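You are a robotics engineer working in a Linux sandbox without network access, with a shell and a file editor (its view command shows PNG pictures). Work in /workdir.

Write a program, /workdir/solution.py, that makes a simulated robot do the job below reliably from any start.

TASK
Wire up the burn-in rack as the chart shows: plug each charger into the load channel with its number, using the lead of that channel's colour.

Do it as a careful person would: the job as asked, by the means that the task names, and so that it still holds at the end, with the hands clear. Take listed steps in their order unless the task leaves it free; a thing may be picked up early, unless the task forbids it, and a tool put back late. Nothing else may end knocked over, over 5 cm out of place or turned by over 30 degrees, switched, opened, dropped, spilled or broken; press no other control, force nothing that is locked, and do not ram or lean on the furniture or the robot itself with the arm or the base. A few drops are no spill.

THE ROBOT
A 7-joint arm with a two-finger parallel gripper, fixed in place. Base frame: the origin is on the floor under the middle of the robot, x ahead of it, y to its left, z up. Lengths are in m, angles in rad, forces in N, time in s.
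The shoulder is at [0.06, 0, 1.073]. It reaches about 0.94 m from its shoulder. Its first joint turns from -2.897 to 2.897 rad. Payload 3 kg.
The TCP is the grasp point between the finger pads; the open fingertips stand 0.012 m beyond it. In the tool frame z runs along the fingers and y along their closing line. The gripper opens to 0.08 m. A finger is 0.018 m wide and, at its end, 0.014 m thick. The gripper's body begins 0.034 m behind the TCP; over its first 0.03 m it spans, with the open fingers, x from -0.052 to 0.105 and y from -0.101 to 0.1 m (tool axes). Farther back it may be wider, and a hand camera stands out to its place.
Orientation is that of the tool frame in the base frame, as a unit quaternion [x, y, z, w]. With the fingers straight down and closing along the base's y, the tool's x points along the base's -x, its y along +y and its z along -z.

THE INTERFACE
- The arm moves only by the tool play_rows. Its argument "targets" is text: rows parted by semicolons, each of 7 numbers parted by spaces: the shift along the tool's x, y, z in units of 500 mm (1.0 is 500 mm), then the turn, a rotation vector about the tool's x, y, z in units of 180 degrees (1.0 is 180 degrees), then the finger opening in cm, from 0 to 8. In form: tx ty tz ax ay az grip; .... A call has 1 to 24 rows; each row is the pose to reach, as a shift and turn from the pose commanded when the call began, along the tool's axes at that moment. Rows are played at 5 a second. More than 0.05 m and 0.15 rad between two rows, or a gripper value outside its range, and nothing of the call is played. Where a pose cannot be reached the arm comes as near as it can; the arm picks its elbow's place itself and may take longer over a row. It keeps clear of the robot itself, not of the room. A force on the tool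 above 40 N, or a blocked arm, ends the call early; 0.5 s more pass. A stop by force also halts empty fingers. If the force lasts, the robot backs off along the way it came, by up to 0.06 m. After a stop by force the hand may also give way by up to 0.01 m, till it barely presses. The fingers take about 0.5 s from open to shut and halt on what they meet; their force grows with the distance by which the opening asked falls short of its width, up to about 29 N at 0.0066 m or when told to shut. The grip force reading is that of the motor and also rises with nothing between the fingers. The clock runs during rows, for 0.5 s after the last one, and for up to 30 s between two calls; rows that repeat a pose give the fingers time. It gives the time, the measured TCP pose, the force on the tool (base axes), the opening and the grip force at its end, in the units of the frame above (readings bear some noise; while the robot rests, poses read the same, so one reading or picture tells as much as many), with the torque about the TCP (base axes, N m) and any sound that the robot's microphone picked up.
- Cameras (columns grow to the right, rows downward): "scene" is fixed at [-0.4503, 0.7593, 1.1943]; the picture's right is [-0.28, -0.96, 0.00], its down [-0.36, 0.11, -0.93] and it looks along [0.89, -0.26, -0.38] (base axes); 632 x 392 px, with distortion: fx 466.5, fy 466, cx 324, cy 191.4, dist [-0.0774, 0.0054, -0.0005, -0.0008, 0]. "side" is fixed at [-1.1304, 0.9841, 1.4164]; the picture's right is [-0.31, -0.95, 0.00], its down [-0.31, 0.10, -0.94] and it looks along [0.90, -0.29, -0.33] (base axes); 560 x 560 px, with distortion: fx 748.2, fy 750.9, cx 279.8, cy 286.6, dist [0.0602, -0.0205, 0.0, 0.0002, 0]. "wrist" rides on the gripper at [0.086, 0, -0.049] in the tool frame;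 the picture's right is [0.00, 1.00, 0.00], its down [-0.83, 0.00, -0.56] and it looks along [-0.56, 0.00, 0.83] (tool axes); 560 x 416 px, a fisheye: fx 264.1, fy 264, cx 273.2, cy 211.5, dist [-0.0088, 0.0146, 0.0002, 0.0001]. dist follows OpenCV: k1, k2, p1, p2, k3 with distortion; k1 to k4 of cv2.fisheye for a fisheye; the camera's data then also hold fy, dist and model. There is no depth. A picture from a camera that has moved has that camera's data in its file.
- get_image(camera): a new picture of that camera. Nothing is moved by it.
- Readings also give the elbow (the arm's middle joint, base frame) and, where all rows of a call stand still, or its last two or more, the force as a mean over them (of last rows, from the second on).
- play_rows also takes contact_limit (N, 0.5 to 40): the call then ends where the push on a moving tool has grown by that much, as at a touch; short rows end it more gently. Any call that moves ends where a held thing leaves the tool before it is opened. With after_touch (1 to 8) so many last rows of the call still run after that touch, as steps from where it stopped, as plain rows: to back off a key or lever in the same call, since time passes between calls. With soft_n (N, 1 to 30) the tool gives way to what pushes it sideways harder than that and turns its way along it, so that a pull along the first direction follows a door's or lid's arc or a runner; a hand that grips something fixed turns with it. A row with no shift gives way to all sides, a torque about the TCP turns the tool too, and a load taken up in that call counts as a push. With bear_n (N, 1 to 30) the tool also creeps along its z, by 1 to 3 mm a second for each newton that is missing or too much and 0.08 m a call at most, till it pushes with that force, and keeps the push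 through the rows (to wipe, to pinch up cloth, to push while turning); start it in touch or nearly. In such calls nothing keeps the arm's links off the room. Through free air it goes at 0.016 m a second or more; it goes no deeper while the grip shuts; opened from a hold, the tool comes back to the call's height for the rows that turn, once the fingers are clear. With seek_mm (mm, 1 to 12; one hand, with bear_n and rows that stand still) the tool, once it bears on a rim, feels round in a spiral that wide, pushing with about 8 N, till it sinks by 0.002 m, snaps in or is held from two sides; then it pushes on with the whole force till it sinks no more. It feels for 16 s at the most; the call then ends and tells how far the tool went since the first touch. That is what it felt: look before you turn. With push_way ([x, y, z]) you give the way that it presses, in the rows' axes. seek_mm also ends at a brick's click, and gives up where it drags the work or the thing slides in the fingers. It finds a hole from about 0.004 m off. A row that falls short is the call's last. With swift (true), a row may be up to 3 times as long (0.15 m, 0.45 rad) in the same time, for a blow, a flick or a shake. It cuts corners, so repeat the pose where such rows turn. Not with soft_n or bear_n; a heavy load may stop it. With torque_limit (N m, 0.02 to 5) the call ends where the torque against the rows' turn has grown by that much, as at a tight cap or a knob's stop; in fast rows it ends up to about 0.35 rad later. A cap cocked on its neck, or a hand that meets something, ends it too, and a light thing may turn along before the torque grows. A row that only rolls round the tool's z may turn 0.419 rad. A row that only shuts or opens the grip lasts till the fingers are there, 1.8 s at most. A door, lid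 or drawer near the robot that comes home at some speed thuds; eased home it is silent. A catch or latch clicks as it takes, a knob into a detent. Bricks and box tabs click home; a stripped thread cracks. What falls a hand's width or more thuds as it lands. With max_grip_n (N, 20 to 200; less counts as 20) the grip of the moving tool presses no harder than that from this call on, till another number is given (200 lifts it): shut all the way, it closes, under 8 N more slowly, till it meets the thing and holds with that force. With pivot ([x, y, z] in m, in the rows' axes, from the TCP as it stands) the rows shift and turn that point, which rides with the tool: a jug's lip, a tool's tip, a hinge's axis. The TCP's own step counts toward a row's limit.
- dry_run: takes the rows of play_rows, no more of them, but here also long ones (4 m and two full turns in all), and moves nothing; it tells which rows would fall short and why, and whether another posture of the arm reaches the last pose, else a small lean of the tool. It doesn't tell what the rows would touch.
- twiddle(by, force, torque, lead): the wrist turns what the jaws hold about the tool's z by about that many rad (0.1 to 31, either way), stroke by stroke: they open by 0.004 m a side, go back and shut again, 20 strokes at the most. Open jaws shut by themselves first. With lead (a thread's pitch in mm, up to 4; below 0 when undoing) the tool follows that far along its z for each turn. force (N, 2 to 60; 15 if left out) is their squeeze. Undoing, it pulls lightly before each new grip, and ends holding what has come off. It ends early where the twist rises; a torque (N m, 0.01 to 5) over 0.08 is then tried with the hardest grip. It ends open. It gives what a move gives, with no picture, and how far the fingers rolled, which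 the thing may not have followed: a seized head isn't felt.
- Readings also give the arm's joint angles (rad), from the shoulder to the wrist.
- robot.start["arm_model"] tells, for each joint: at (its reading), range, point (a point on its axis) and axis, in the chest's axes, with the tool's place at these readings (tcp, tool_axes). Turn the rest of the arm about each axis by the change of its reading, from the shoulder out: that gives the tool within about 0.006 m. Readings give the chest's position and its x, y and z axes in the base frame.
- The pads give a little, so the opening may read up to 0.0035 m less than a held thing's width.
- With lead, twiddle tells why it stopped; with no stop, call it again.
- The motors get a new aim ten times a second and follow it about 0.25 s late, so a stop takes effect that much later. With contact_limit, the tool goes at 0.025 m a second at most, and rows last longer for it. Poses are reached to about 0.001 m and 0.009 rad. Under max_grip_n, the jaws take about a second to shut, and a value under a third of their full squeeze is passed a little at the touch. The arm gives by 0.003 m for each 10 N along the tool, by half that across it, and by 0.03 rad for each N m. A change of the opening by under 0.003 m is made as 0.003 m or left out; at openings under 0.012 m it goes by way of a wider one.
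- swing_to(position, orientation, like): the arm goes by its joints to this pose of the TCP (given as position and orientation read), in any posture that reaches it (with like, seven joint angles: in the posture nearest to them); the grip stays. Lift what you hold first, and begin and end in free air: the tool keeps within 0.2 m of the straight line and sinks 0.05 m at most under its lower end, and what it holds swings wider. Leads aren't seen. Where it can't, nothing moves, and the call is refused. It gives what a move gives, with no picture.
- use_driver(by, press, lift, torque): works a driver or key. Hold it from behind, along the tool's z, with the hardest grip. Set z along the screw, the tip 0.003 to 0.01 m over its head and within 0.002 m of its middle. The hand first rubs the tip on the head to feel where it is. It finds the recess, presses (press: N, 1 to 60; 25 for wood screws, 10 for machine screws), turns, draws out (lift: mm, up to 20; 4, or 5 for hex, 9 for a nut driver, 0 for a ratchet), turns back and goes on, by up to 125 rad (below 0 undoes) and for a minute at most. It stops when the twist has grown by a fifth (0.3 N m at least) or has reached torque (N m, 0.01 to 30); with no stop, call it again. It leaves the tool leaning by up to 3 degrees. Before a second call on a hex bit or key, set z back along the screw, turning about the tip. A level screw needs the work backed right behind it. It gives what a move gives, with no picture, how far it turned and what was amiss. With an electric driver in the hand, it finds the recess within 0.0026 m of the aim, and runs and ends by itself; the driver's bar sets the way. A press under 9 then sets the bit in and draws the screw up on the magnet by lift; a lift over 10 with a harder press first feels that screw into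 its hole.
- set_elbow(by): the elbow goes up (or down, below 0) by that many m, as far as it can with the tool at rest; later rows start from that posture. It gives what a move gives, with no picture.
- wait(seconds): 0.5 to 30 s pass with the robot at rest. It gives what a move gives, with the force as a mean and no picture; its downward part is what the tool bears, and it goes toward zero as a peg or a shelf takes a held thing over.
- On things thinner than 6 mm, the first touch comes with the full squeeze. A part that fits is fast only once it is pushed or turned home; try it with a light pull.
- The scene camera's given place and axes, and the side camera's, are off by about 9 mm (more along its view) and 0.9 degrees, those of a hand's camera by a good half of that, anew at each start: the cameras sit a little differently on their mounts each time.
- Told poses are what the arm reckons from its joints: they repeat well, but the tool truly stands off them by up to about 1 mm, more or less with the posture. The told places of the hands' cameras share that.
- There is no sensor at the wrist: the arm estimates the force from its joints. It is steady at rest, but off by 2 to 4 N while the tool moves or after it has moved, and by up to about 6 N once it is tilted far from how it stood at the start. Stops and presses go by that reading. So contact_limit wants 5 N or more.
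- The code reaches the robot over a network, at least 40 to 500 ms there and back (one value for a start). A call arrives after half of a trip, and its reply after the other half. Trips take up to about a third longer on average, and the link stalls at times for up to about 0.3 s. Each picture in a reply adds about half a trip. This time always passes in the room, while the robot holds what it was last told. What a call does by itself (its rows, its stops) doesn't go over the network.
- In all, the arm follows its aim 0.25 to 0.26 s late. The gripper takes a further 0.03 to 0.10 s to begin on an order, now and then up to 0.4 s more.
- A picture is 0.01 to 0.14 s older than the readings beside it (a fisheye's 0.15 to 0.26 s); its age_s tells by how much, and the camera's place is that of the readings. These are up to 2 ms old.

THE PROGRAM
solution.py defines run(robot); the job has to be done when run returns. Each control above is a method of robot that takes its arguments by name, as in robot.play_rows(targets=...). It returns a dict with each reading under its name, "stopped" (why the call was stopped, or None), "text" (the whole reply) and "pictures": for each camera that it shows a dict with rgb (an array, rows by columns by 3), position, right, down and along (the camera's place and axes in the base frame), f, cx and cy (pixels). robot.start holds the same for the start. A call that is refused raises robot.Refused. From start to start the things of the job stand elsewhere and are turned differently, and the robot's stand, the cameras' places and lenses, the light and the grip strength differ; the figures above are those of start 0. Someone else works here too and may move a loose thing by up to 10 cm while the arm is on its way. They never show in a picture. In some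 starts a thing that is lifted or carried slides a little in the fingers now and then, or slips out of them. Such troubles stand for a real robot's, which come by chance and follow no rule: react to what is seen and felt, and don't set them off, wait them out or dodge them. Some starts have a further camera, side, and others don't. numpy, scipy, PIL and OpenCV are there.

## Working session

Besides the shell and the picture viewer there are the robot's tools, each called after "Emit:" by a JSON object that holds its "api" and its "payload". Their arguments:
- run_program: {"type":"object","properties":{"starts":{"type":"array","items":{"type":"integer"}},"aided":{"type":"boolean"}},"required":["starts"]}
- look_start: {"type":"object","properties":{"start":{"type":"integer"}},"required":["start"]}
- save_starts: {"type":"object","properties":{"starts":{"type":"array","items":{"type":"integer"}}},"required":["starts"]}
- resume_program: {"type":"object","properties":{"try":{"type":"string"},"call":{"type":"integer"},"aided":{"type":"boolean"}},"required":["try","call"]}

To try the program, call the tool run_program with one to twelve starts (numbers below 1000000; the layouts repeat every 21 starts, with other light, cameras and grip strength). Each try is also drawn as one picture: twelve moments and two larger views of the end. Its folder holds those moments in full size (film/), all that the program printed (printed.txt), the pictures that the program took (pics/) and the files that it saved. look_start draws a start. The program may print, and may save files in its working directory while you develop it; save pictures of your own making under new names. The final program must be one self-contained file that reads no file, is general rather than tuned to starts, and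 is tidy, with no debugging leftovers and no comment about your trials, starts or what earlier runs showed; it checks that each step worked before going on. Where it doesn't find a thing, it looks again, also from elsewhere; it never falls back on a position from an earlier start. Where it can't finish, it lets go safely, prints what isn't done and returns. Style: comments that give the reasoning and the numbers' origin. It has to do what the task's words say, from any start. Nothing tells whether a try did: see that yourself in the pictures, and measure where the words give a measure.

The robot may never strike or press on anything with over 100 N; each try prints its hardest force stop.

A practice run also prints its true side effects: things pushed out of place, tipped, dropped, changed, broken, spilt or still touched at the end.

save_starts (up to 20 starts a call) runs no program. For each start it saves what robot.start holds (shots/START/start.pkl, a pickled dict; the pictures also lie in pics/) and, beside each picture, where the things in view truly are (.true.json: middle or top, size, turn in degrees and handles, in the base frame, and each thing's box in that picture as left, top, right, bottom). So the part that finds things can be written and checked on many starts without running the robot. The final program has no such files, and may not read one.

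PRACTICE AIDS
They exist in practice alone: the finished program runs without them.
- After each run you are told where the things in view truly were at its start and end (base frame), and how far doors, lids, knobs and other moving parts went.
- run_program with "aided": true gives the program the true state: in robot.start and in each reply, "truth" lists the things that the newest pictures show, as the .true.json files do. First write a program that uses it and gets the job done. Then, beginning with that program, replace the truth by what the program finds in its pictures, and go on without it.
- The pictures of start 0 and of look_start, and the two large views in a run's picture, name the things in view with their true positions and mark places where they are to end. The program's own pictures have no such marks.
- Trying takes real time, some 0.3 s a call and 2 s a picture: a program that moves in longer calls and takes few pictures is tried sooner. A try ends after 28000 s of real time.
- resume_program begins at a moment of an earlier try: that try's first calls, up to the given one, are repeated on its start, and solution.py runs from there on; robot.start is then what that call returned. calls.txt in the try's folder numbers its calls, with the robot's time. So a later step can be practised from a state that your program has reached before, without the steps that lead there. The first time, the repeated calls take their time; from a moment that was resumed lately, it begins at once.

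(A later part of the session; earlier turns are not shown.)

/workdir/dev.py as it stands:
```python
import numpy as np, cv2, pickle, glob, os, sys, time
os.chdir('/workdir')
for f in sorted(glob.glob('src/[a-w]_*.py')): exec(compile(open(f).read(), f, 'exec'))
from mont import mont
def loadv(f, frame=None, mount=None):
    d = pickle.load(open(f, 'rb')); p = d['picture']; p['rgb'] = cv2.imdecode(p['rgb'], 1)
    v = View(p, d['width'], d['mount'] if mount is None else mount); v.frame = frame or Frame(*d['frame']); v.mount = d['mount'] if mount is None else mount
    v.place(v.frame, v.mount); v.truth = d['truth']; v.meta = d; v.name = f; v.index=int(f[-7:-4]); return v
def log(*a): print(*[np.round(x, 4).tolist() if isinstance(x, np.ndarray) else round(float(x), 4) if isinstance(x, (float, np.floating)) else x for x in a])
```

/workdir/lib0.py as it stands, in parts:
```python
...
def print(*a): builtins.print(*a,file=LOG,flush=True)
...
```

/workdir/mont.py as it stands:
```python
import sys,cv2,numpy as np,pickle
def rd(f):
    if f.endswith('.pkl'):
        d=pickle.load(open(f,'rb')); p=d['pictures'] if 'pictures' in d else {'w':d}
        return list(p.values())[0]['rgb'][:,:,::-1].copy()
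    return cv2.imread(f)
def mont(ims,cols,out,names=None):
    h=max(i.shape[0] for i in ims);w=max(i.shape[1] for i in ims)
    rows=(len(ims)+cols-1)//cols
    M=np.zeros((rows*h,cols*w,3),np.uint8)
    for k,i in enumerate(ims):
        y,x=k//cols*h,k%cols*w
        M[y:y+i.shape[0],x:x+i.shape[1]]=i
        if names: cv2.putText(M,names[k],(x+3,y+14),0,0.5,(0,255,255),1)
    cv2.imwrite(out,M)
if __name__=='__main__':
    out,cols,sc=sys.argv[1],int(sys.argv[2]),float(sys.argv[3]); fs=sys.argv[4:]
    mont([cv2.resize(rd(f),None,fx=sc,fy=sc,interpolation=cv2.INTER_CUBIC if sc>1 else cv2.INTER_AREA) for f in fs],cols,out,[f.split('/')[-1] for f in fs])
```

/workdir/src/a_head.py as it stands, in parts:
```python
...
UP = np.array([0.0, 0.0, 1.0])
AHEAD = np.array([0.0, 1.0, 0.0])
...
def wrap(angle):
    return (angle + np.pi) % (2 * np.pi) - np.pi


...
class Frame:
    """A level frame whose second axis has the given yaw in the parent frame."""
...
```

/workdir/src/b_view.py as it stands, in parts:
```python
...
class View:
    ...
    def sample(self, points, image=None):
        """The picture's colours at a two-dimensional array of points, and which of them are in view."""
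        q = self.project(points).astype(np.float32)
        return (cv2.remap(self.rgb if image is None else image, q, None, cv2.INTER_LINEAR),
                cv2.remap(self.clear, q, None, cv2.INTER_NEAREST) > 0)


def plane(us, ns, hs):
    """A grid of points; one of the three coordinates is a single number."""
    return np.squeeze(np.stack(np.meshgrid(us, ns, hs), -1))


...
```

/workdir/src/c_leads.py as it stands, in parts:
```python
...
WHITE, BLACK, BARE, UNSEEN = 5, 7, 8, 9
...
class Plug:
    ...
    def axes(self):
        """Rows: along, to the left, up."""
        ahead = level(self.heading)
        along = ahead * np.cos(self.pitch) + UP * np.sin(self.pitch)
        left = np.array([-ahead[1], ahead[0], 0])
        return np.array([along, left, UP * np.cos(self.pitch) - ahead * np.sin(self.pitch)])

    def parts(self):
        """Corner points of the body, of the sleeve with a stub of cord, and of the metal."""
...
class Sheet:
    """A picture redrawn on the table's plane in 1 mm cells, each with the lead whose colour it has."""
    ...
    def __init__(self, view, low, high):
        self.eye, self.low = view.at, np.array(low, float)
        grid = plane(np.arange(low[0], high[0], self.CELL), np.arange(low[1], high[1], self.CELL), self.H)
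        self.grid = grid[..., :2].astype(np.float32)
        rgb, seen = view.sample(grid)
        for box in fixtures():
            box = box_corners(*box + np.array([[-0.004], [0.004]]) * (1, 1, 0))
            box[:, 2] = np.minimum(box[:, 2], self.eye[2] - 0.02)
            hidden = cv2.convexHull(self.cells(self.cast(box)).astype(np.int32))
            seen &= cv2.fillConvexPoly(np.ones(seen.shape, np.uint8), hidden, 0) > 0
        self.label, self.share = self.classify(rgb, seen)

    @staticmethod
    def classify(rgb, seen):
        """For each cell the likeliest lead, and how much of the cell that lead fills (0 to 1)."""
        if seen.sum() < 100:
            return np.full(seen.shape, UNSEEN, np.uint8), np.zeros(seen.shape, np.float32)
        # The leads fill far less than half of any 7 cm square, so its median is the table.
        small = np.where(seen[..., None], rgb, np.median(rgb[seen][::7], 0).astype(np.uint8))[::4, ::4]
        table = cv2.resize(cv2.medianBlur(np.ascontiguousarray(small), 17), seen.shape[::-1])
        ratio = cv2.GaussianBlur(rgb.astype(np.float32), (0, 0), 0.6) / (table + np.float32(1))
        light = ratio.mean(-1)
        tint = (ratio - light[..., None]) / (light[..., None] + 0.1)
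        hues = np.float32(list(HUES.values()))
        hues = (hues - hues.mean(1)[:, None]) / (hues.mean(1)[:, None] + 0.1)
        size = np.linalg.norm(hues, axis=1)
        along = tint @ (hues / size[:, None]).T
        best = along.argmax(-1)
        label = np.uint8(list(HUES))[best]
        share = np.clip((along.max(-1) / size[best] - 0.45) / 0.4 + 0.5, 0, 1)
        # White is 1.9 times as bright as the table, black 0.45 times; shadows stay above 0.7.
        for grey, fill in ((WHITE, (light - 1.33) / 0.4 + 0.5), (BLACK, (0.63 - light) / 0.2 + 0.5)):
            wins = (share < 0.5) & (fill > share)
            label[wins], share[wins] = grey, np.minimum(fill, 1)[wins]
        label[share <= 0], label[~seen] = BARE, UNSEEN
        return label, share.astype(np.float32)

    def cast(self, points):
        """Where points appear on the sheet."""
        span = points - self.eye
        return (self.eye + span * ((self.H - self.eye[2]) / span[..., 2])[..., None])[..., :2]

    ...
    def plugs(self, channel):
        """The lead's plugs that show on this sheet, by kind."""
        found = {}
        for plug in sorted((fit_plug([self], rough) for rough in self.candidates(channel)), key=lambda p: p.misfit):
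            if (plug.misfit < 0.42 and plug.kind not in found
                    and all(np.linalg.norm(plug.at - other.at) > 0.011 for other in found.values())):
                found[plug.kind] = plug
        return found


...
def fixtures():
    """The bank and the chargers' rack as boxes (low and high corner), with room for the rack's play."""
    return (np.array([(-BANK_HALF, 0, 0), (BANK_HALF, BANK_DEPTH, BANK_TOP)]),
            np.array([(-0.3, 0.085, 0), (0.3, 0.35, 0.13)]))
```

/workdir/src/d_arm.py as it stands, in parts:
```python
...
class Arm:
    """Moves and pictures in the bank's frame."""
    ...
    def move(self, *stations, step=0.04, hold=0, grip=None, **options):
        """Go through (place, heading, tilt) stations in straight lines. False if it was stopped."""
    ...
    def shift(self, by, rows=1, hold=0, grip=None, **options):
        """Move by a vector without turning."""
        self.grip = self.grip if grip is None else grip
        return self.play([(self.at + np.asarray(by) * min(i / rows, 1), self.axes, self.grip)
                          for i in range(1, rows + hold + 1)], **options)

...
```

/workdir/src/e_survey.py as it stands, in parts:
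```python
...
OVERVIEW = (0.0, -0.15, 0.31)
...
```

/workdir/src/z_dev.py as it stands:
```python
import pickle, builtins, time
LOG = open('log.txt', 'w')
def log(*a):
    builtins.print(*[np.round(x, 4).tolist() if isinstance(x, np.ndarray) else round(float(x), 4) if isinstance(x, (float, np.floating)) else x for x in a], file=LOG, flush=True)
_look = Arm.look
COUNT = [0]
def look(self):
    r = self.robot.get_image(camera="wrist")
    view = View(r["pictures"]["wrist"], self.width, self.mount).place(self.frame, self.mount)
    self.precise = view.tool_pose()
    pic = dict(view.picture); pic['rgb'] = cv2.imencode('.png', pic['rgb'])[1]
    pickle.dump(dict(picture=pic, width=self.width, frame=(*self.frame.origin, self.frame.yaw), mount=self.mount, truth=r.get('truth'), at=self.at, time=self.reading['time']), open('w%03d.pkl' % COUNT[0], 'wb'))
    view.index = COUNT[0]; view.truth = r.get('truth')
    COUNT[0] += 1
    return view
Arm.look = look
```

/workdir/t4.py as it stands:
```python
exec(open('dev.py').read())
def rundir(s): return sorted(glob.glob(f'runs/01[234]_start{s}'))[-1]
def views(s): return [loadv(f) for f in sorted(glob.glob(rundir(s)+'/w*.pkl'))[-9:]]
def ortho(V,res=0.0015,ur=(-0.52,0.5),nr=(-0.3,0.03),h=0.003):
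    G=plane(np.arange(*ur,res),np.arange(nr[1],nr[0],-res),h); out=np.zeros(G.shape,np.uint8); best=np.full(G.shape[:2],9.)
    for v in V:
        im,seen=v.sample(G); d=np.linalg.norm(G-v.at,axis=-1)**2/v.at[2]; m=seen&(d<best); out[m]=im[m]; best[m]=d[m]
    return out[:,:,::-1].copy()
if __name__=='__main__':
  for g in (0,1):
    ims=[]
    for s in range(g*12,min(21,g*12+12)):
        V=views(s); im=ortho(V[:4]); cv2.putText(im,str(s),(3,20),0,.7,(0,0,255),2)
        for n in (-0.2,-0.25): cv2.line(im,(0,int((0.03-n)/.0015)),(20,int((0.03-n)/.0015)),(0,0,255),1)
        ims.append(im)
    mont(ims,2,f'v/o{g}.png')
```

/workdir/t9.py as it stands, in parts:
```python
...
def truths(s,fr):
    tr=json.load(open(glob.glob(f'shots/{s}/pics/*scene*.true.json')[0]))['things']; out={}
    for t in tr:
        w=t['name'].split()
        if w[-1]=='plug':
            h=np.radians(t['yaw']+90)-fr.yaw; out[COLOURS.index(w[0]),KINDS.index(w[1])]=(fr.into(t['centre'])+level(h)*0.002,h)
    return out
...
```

View /workdir/v/a.png

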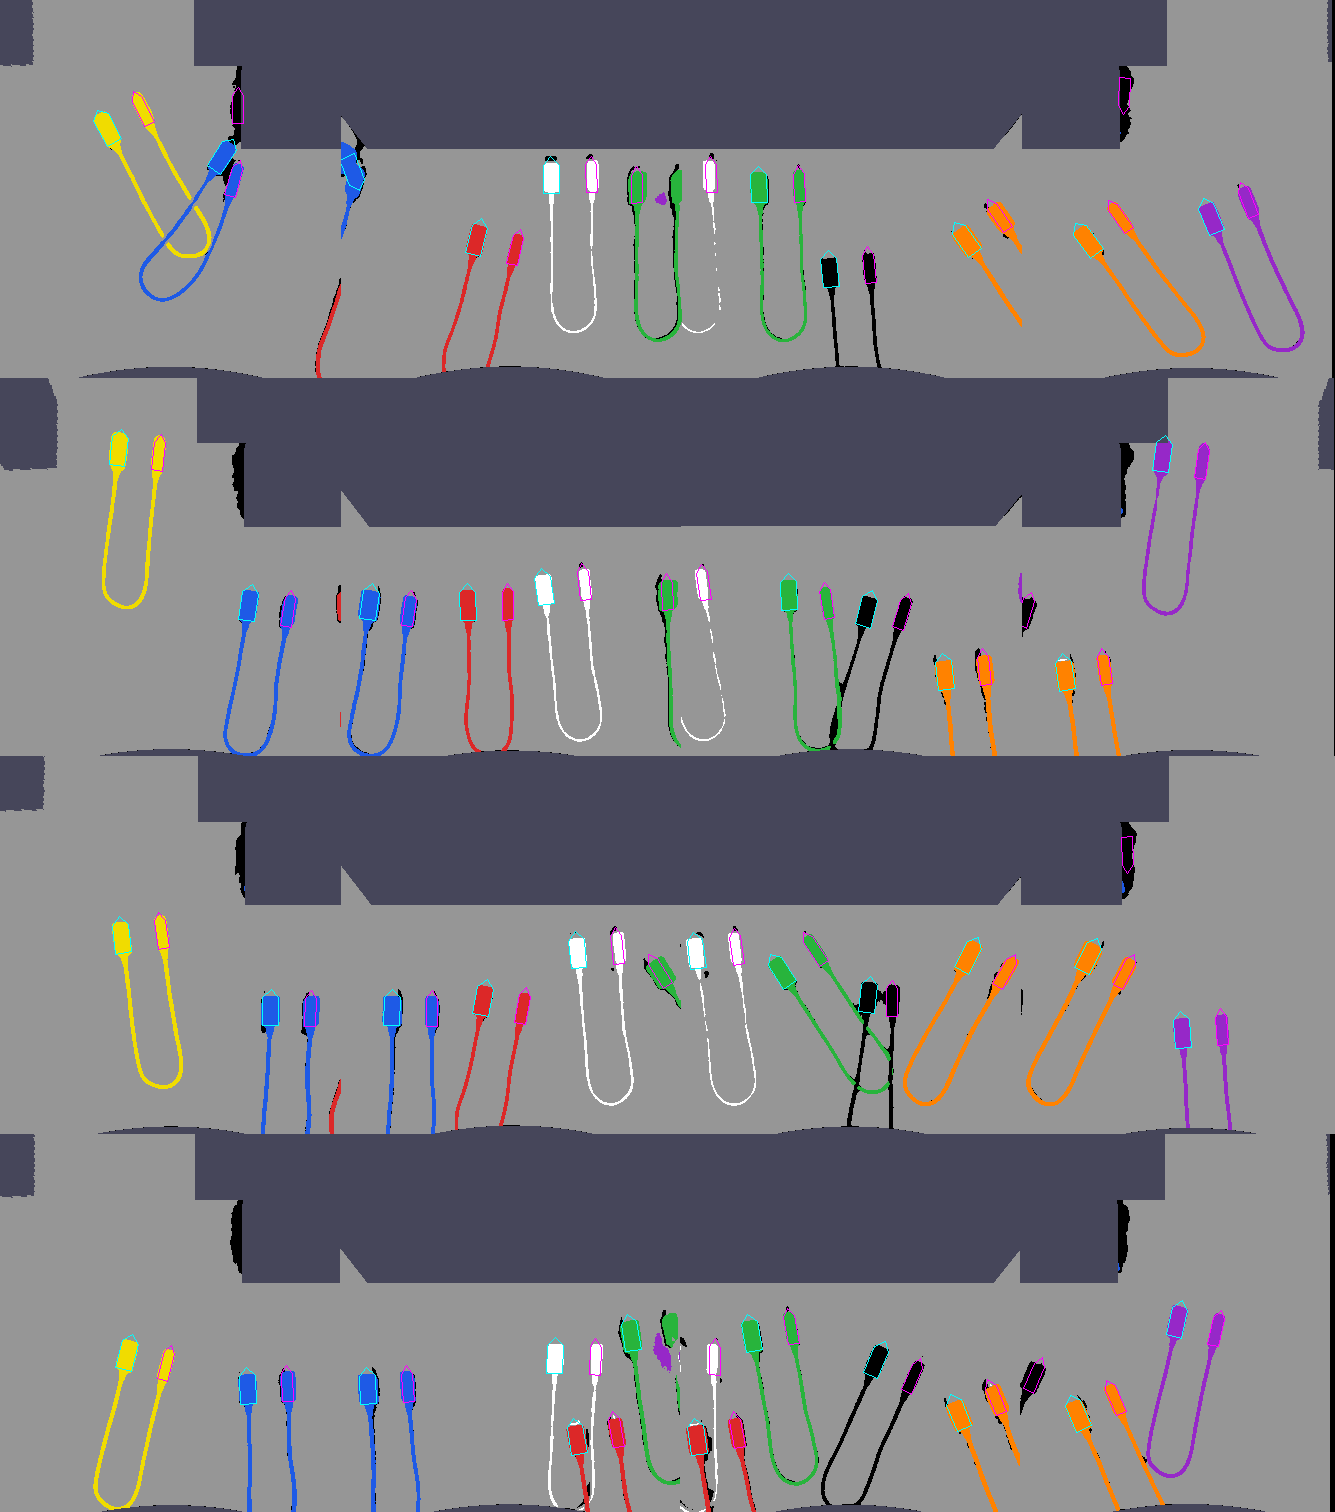

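```bash
cd /workdir && python3 - <<'EOF'
p='src/c_leads.py'; s=open(p).read()
s=s.replace('''        small = np.where(seen[..., None], rgb, np.median(rgb[seen][::7], 0).astype(np.uint8))[::4, ::4]
        table = cv2.resize(cv2.medianBlur(np.ascontiguousarray(small), 17), seen.shape[::-1])
''','''        small = np.where(seen[..., None], rgb, np.median(rgb[seen][::7], 0).astype(np.uint8))[::4, ::4]
        small = cv2.medianBlur(np.pad(small, ((8, 8), (8, 8), (0, 0)), "reflect"), 17)[8:-8, 8:-8]
        table = cv2.resize(small, seen.shape[::-1])
''')
s=s.replace('''        self.label, self.share = self.classify(rgb, seen)
''','''        self.label, self.share = self.classify(rgb, seen)
        # The shadow at the foot of a fixture is as dark as the black lead.
        for low, high in fixtures():
            foot = ((grid > low - 0.016) & (grid < high + 0.016)).all(-1) & (self.label == BLACK)
            self.label[foot], self.share[foot] = UNSEEN, 0
''')
s=s.replace("plug.misfit < 0.42","plug.misfit < 0.3")
open(p,'w').write(s)
EOF
cat > t10.py <<'EOF'
exec(open('t9.py').read().split("if __name__")[0])
ims=[];E={}
for s in range(0,21,2):
    V=views(s)[4:]; T=truths(s,V[0].frame)
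    for v in V:
        sh=Sheet(v,(v.at[0]-.12,-.2),(v.at[0]+.12,.05))
        for c in range(8):
            for k,p in sh.plugs(c).items():
                if abs(p.at[0]-v.at[0])>0.06: continue
                if (c,k) in T:
                    at,h=T[c,k]; e=(p.at-at)@p.axes.T*1000; E.setdefault(k,[]).append([e[0],e[1],np.degrees(wrap(p.heading-h)),p.misfit])
                if len(ims)<40 and (c in (5,7) or len(ims)%2):
                    G=p.at+plane(np.arange(-20,20,.25),np.arange(30,-45,-.25),0)*.001; G[...,2]=sh.H
                    im=v.sample(G)[0][:,:,::-1].copy()
                    for part in p.parts()[:2]:
                        q=(sh.cast(part)-p.at[:2])*1000; q=np.c_[(q[:,0]+20)*4,(30-q[:,1])*4]
                        cv2.polylines(im,[cv2.convexHull(np.rint(q).astype(np.int32))],True,(255,0,255),1)
                    ims.append(im)
for k in E: print(k,len(E[k]),np.mean(E[k],0).round(2),np.std(E[k],0).round(2))
mont(ims[:30],10,'v/a.png')
EOF
python3 t10.py
```

```text
Traceback (most recent call last):
  File "/workdir/t10.py", line 1, in <module>
    exec(open('t9.py').read().split("if __name__")[0])
    ~~~~^^^^^^^^^^^^^^^^^^^^^^^^^^^^^^^^^^^^^^^^^^^^^^
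  File "<string>", line 1
    exec(open('t4.py').read().split("
                                    ^
SyntaxError: unterminated string literal (detected at line 1)
```

View /workdir/v/a.png

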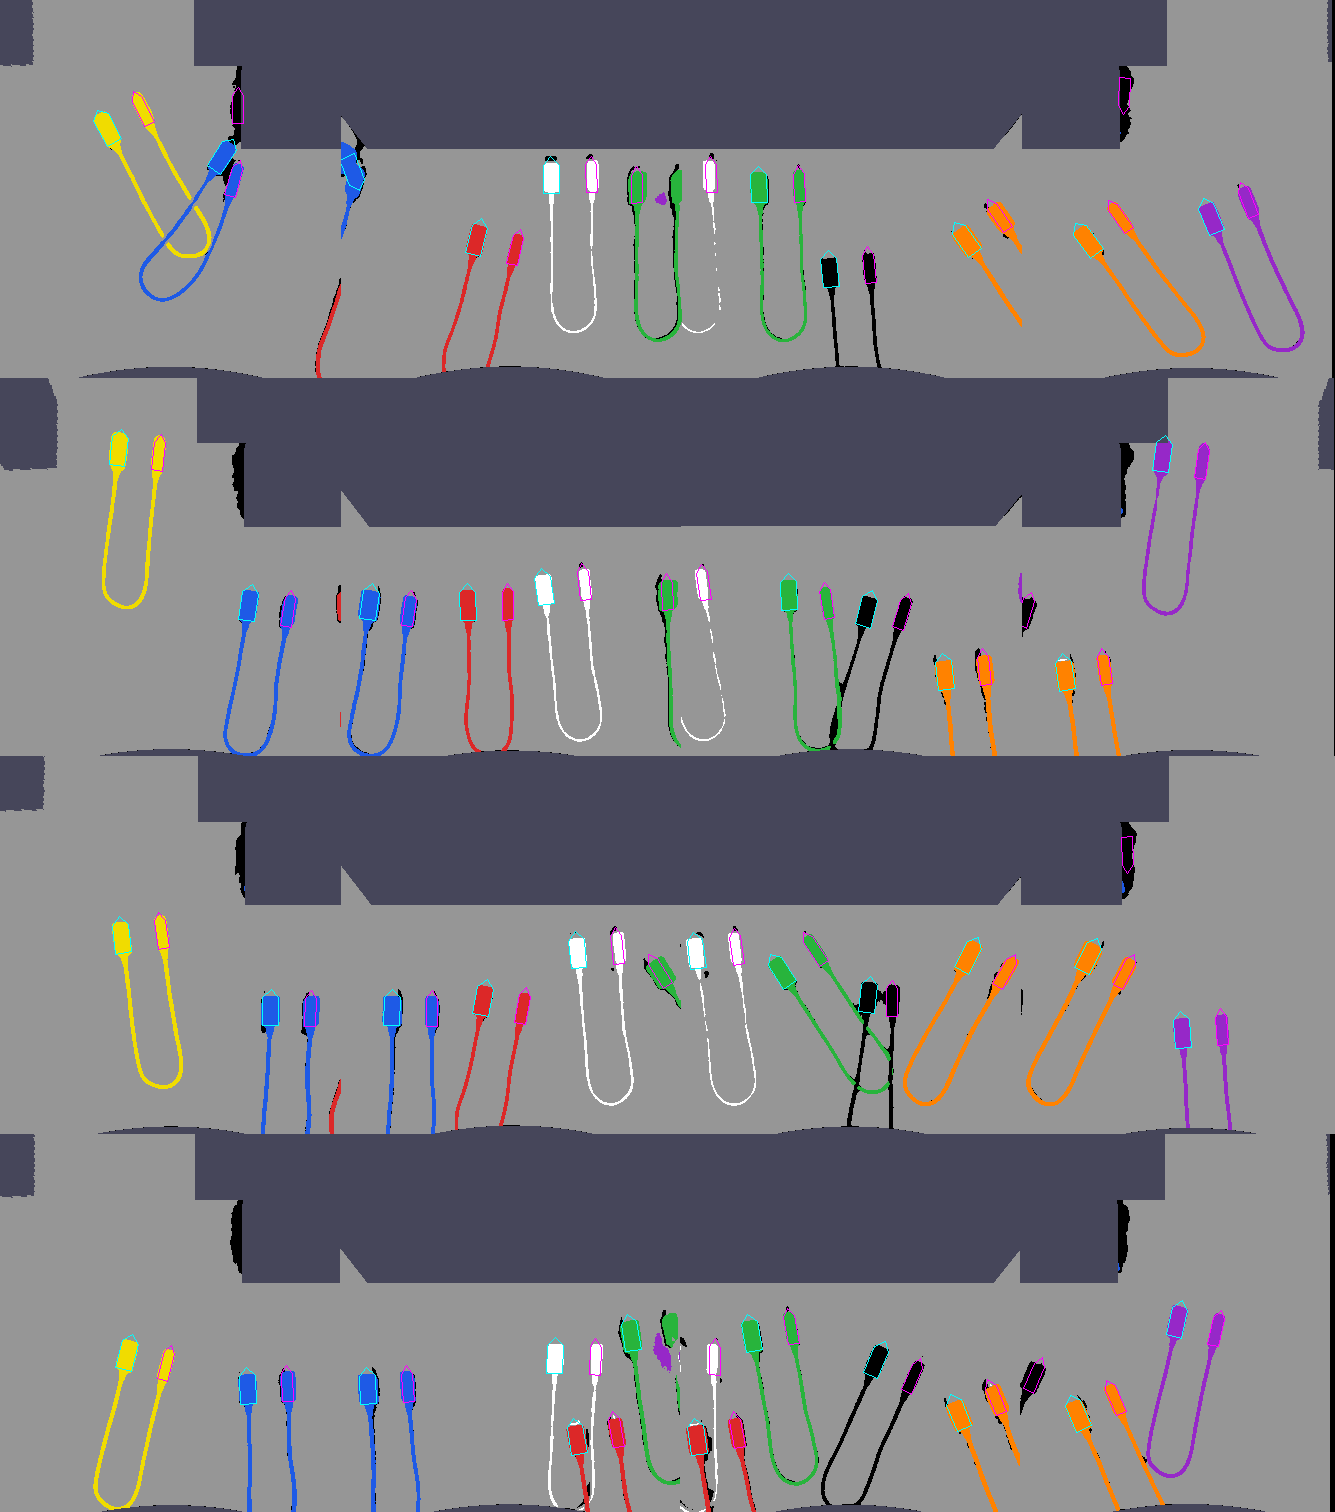

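```bash
cd /workdir && python3 - <<'EOF'
a=open('t4.py').read().split("\nif __name__")[0].split("\n",1)[1]
b=open('t9.py').read().split("\nif __name__")[0].split("\n",1)[1]
open('dev.py','a').write("\n"+a+"\n"+b+"\n")
s=open('t9.py').read(); open('t9.py','w').write("exec(open('dev.py').read())\nif __name__"+s.split("\nif __name__")[1])
s=open('t10.py').read(); open('t10.py','w').write("exec(open('dev.py').read())\n"+s.split("\n",1)[1])
EOF
python3 t10.py
```

```text
0 36 [-1.58  0.38 -0.22  0.05] [0.59 0.46 0.34 0.01]
1 39 [-2.12  0.44  0.16  0.06] [0.67 0.55 0.69 0.01]
```

View /workdir/v/a.png

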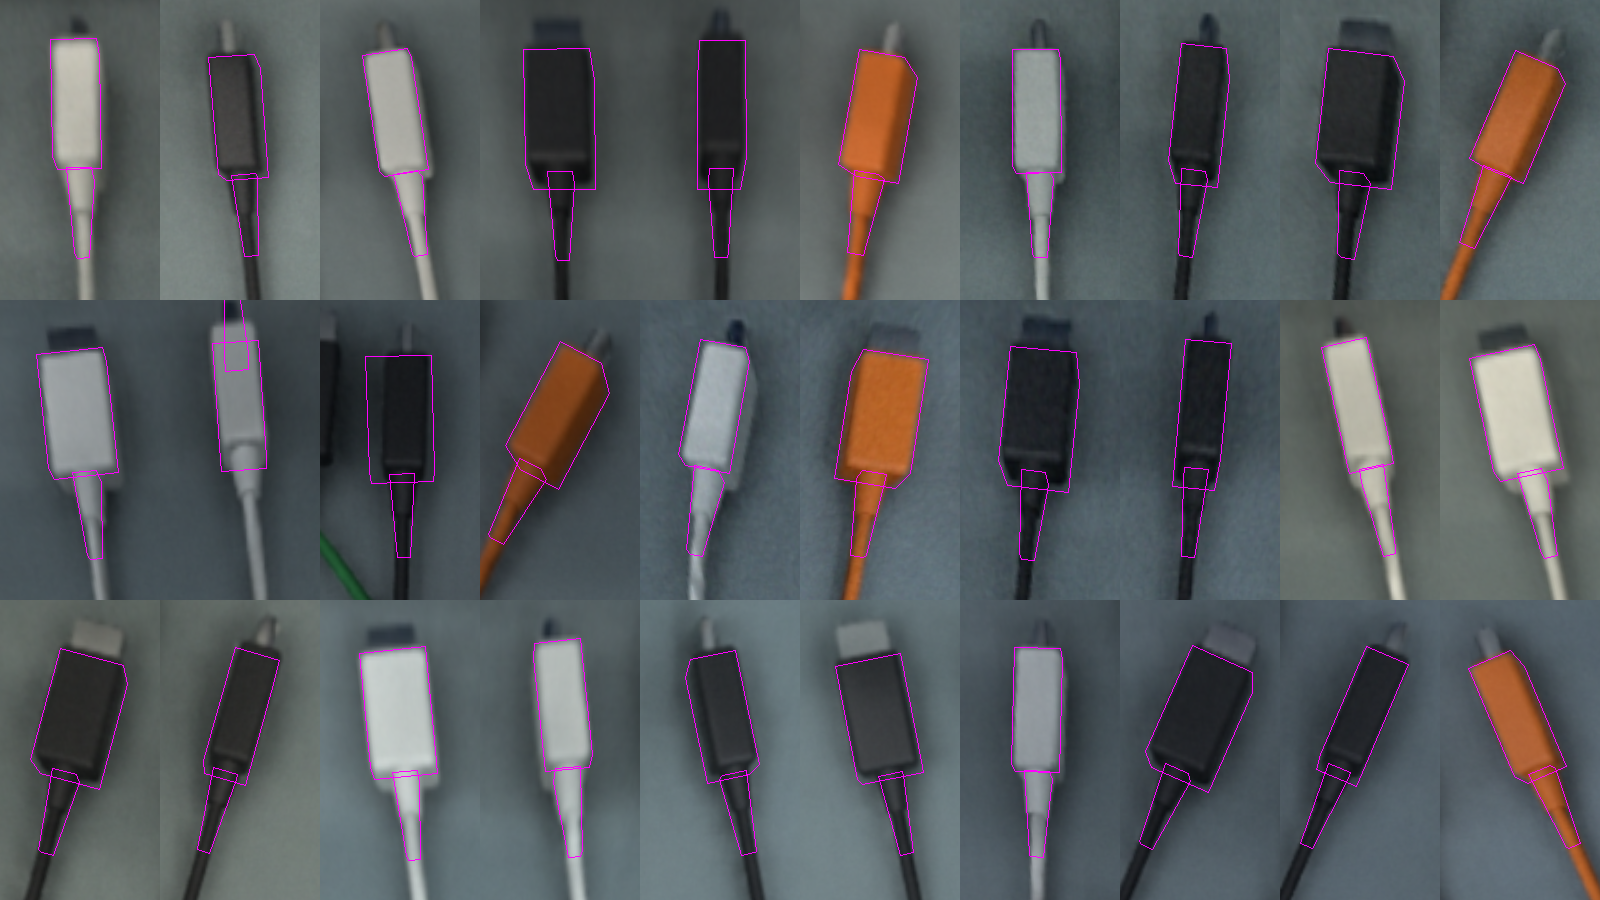

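```bash
cd /workdir && cat > src/x_probe.py <<'EOF'
def run(robot):
    arm = Arm(robot)
    arm.frame = Frame(0.4243, 0.5534, 0.7396, 0.7858)
    arm.move((OVERVIEW,0,0)); arm.grip=0.028
    for h,t in ((0.02,0),(0.0135,0),(0.015,0.2)):
        arm.move(((-0.15,-0.058,0.1),0,t),((-0.15,-0.058,h),0,t),hold=2)
        arm.shift(AHEAD*0.045,24,contact_limit=7); print('palm',h,t,arm.at.round(4),arm.reading['stopped'])
        arm.shift(-AHEAD*0.01); arm.shift(UP*0.08,2)
    arm.move(((0,-0.1,0.2),0,0),((0.41,0.0,0.2),0,0.4))
    for t in (0.4,0.5,0.6,0.7):
        arm.move(((0.41,0.11,0.1),0,t),((0.41,0.11,0.045),0,t),hold=2)
        arm.shift(-UP*0.036,24,contact_limit=7); print('cam',t,arm.at.round(4),'finger',round(0.012*np.cos(t)+0.009*np.sin(t),4),arm.reading['stopped'],arm.reading['ft_torque'])
        arm.shift(UP*0.04,2)
EOF
cat src/a_head.py src/b_view.py src/d_arm.py src/e_survey.py src/z_dev.py src/x_probe.py > solution.py
```

```text
(no output)
```

Emit:
{"api": "run_program", "payload": {"starts": [0], "aided": true}}

```text
start 0: the program ran to its end; ended at 71 s after 26 calls; force stops 1, the hardest at 40 N; side effects: none; picture: runs/015_start0/film.png
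truly, at the start (base frame, m): red lead middle [0.182, 0.518, 0.742]; red flat plug middle [0.25, 0.582, 0.745], turned -59.0 degrees; red barrel plug middle [0.271, 0.548, 0.745], turned -59.0 degrees; yellow lead middle [0.147, 0.742, 0.742]; yellow flat plug middle [0.154, 0.835, 0.745], turned -17.0 degrees; yellow barrel plug middle [0.192, 0.824, 0.745], turned -17.0 degrees; green lead middle [0.352, 0.425, 0.742]; green flat plug middle [0.401, 0.505, 0.745], turned -44.0 degrees; green barrel plug middle [0.43, 0.477, 0.745], turned -44.0 degrees; blue lead middle [0.124, 0.698, 0.744]; blue flat plug middle [0.214, 0.735, 0.745], turned -77.0 degrees; blue barrel plug middle [0.207, 0.71, 0.745], turned -62.0 degrees; orange lead middle [0.516, 0.226, 0.742]; orange flat plug middle [0.511, 0.32, 0.745], turned -10.0 degrees; orange barrel plug middle [0.551, 0.313, 0.745], turned -10.0 degrees; white lead middle [0.297, 0.492, 0.742]
truly, at the end (base frame, m): red lead middle [0.182, 0.518, 0.742]; red flat plug middle [0.25, 0.582, 0.745], turned -59.0 degrees; red barrel plug middle [0.271, 0.548, 0.745], turned -59.0 degrees; yellow lead middle [0.147, 0.742, 0.742]; yellow flat plug middle [0.154, 0.835, 0.745], turned -17.0 degrees; yellow barrel plug middle [0.192, 0.824, 0.745], turned -17.0 degrees; green lead middle [0.352, 0.425, 0.742]; green flat plug middle [0.401, 0.505, 0.745], turned -44.0 degrees; green barrel plug middle [0.43, 0.477, 0.745], turned -44.0 degrees; blue lead middle [0.124, 0.698, 0.744]; blue flat plug middle [0.214, 0.735, 0.745], turned -77.0 degrees; blue barrel plug middle [0.207, 0.71, 0.745], turned -62.0 degrees; orange lead middle [0.516, 0.226, 0.742]; orange flat plug middle [0.511, 0.32, 0.745], turned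 -10.0 degrees; orange barrel plug middle [0.551, 0.313, 0.745], turned -10.0 degrees; white lead middle [0.297, 0.492, 0.742]
palm 0.02 0 [-0.1515 -0.0185  0.0206] stopped in row 23: the force on the tool changed by as much as was asked; the commanded pose now lies on the row's line, as far along as the tool got
palm 0.0135 0 [-0.1503 -0.0532  0.0142] stopped in row 5: the force on the tool changed by as much as was asked; the commanded pose now lies on the row's line, as far along as the tool got
palm 0.015 0.2 [-0.1503 -0.012   0.0156] None
cam 0.4 [0.4112 0.1105 0.0166] finger 0.0146 stopped in row 23: the force on the tool passed its limit at 40 N (the readings are from after the stop); the commanded pose is now the measured one [-0.05, 0.09, -0.02]
cam 0.5 [0.4101 0.1108 0.0153] finger 0.0148 stopped in row 24: the force on the tool changed by as much as was asked; the commanded pose now lies on the row's line, as far along as the tool got [-0.04, -0.23, -0.04]
cam 0.6 [0.4099 0.1092 0.0155] finger 0.015 stopped in row 24: the force on the tool changed by as much as was asked; the commanded pose now lies on the row's line, as far along as the tool got [0.16, 0.01, -0.05]
cam 0.7 [0.4097 0.1101 0.0232] finger 0.015 stopped in row 18: the force on the tool changed by as much as was asked; the commanded pose now lies on the row's line, as far along as the tool got [0.19, -0.12, -0.1]
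```

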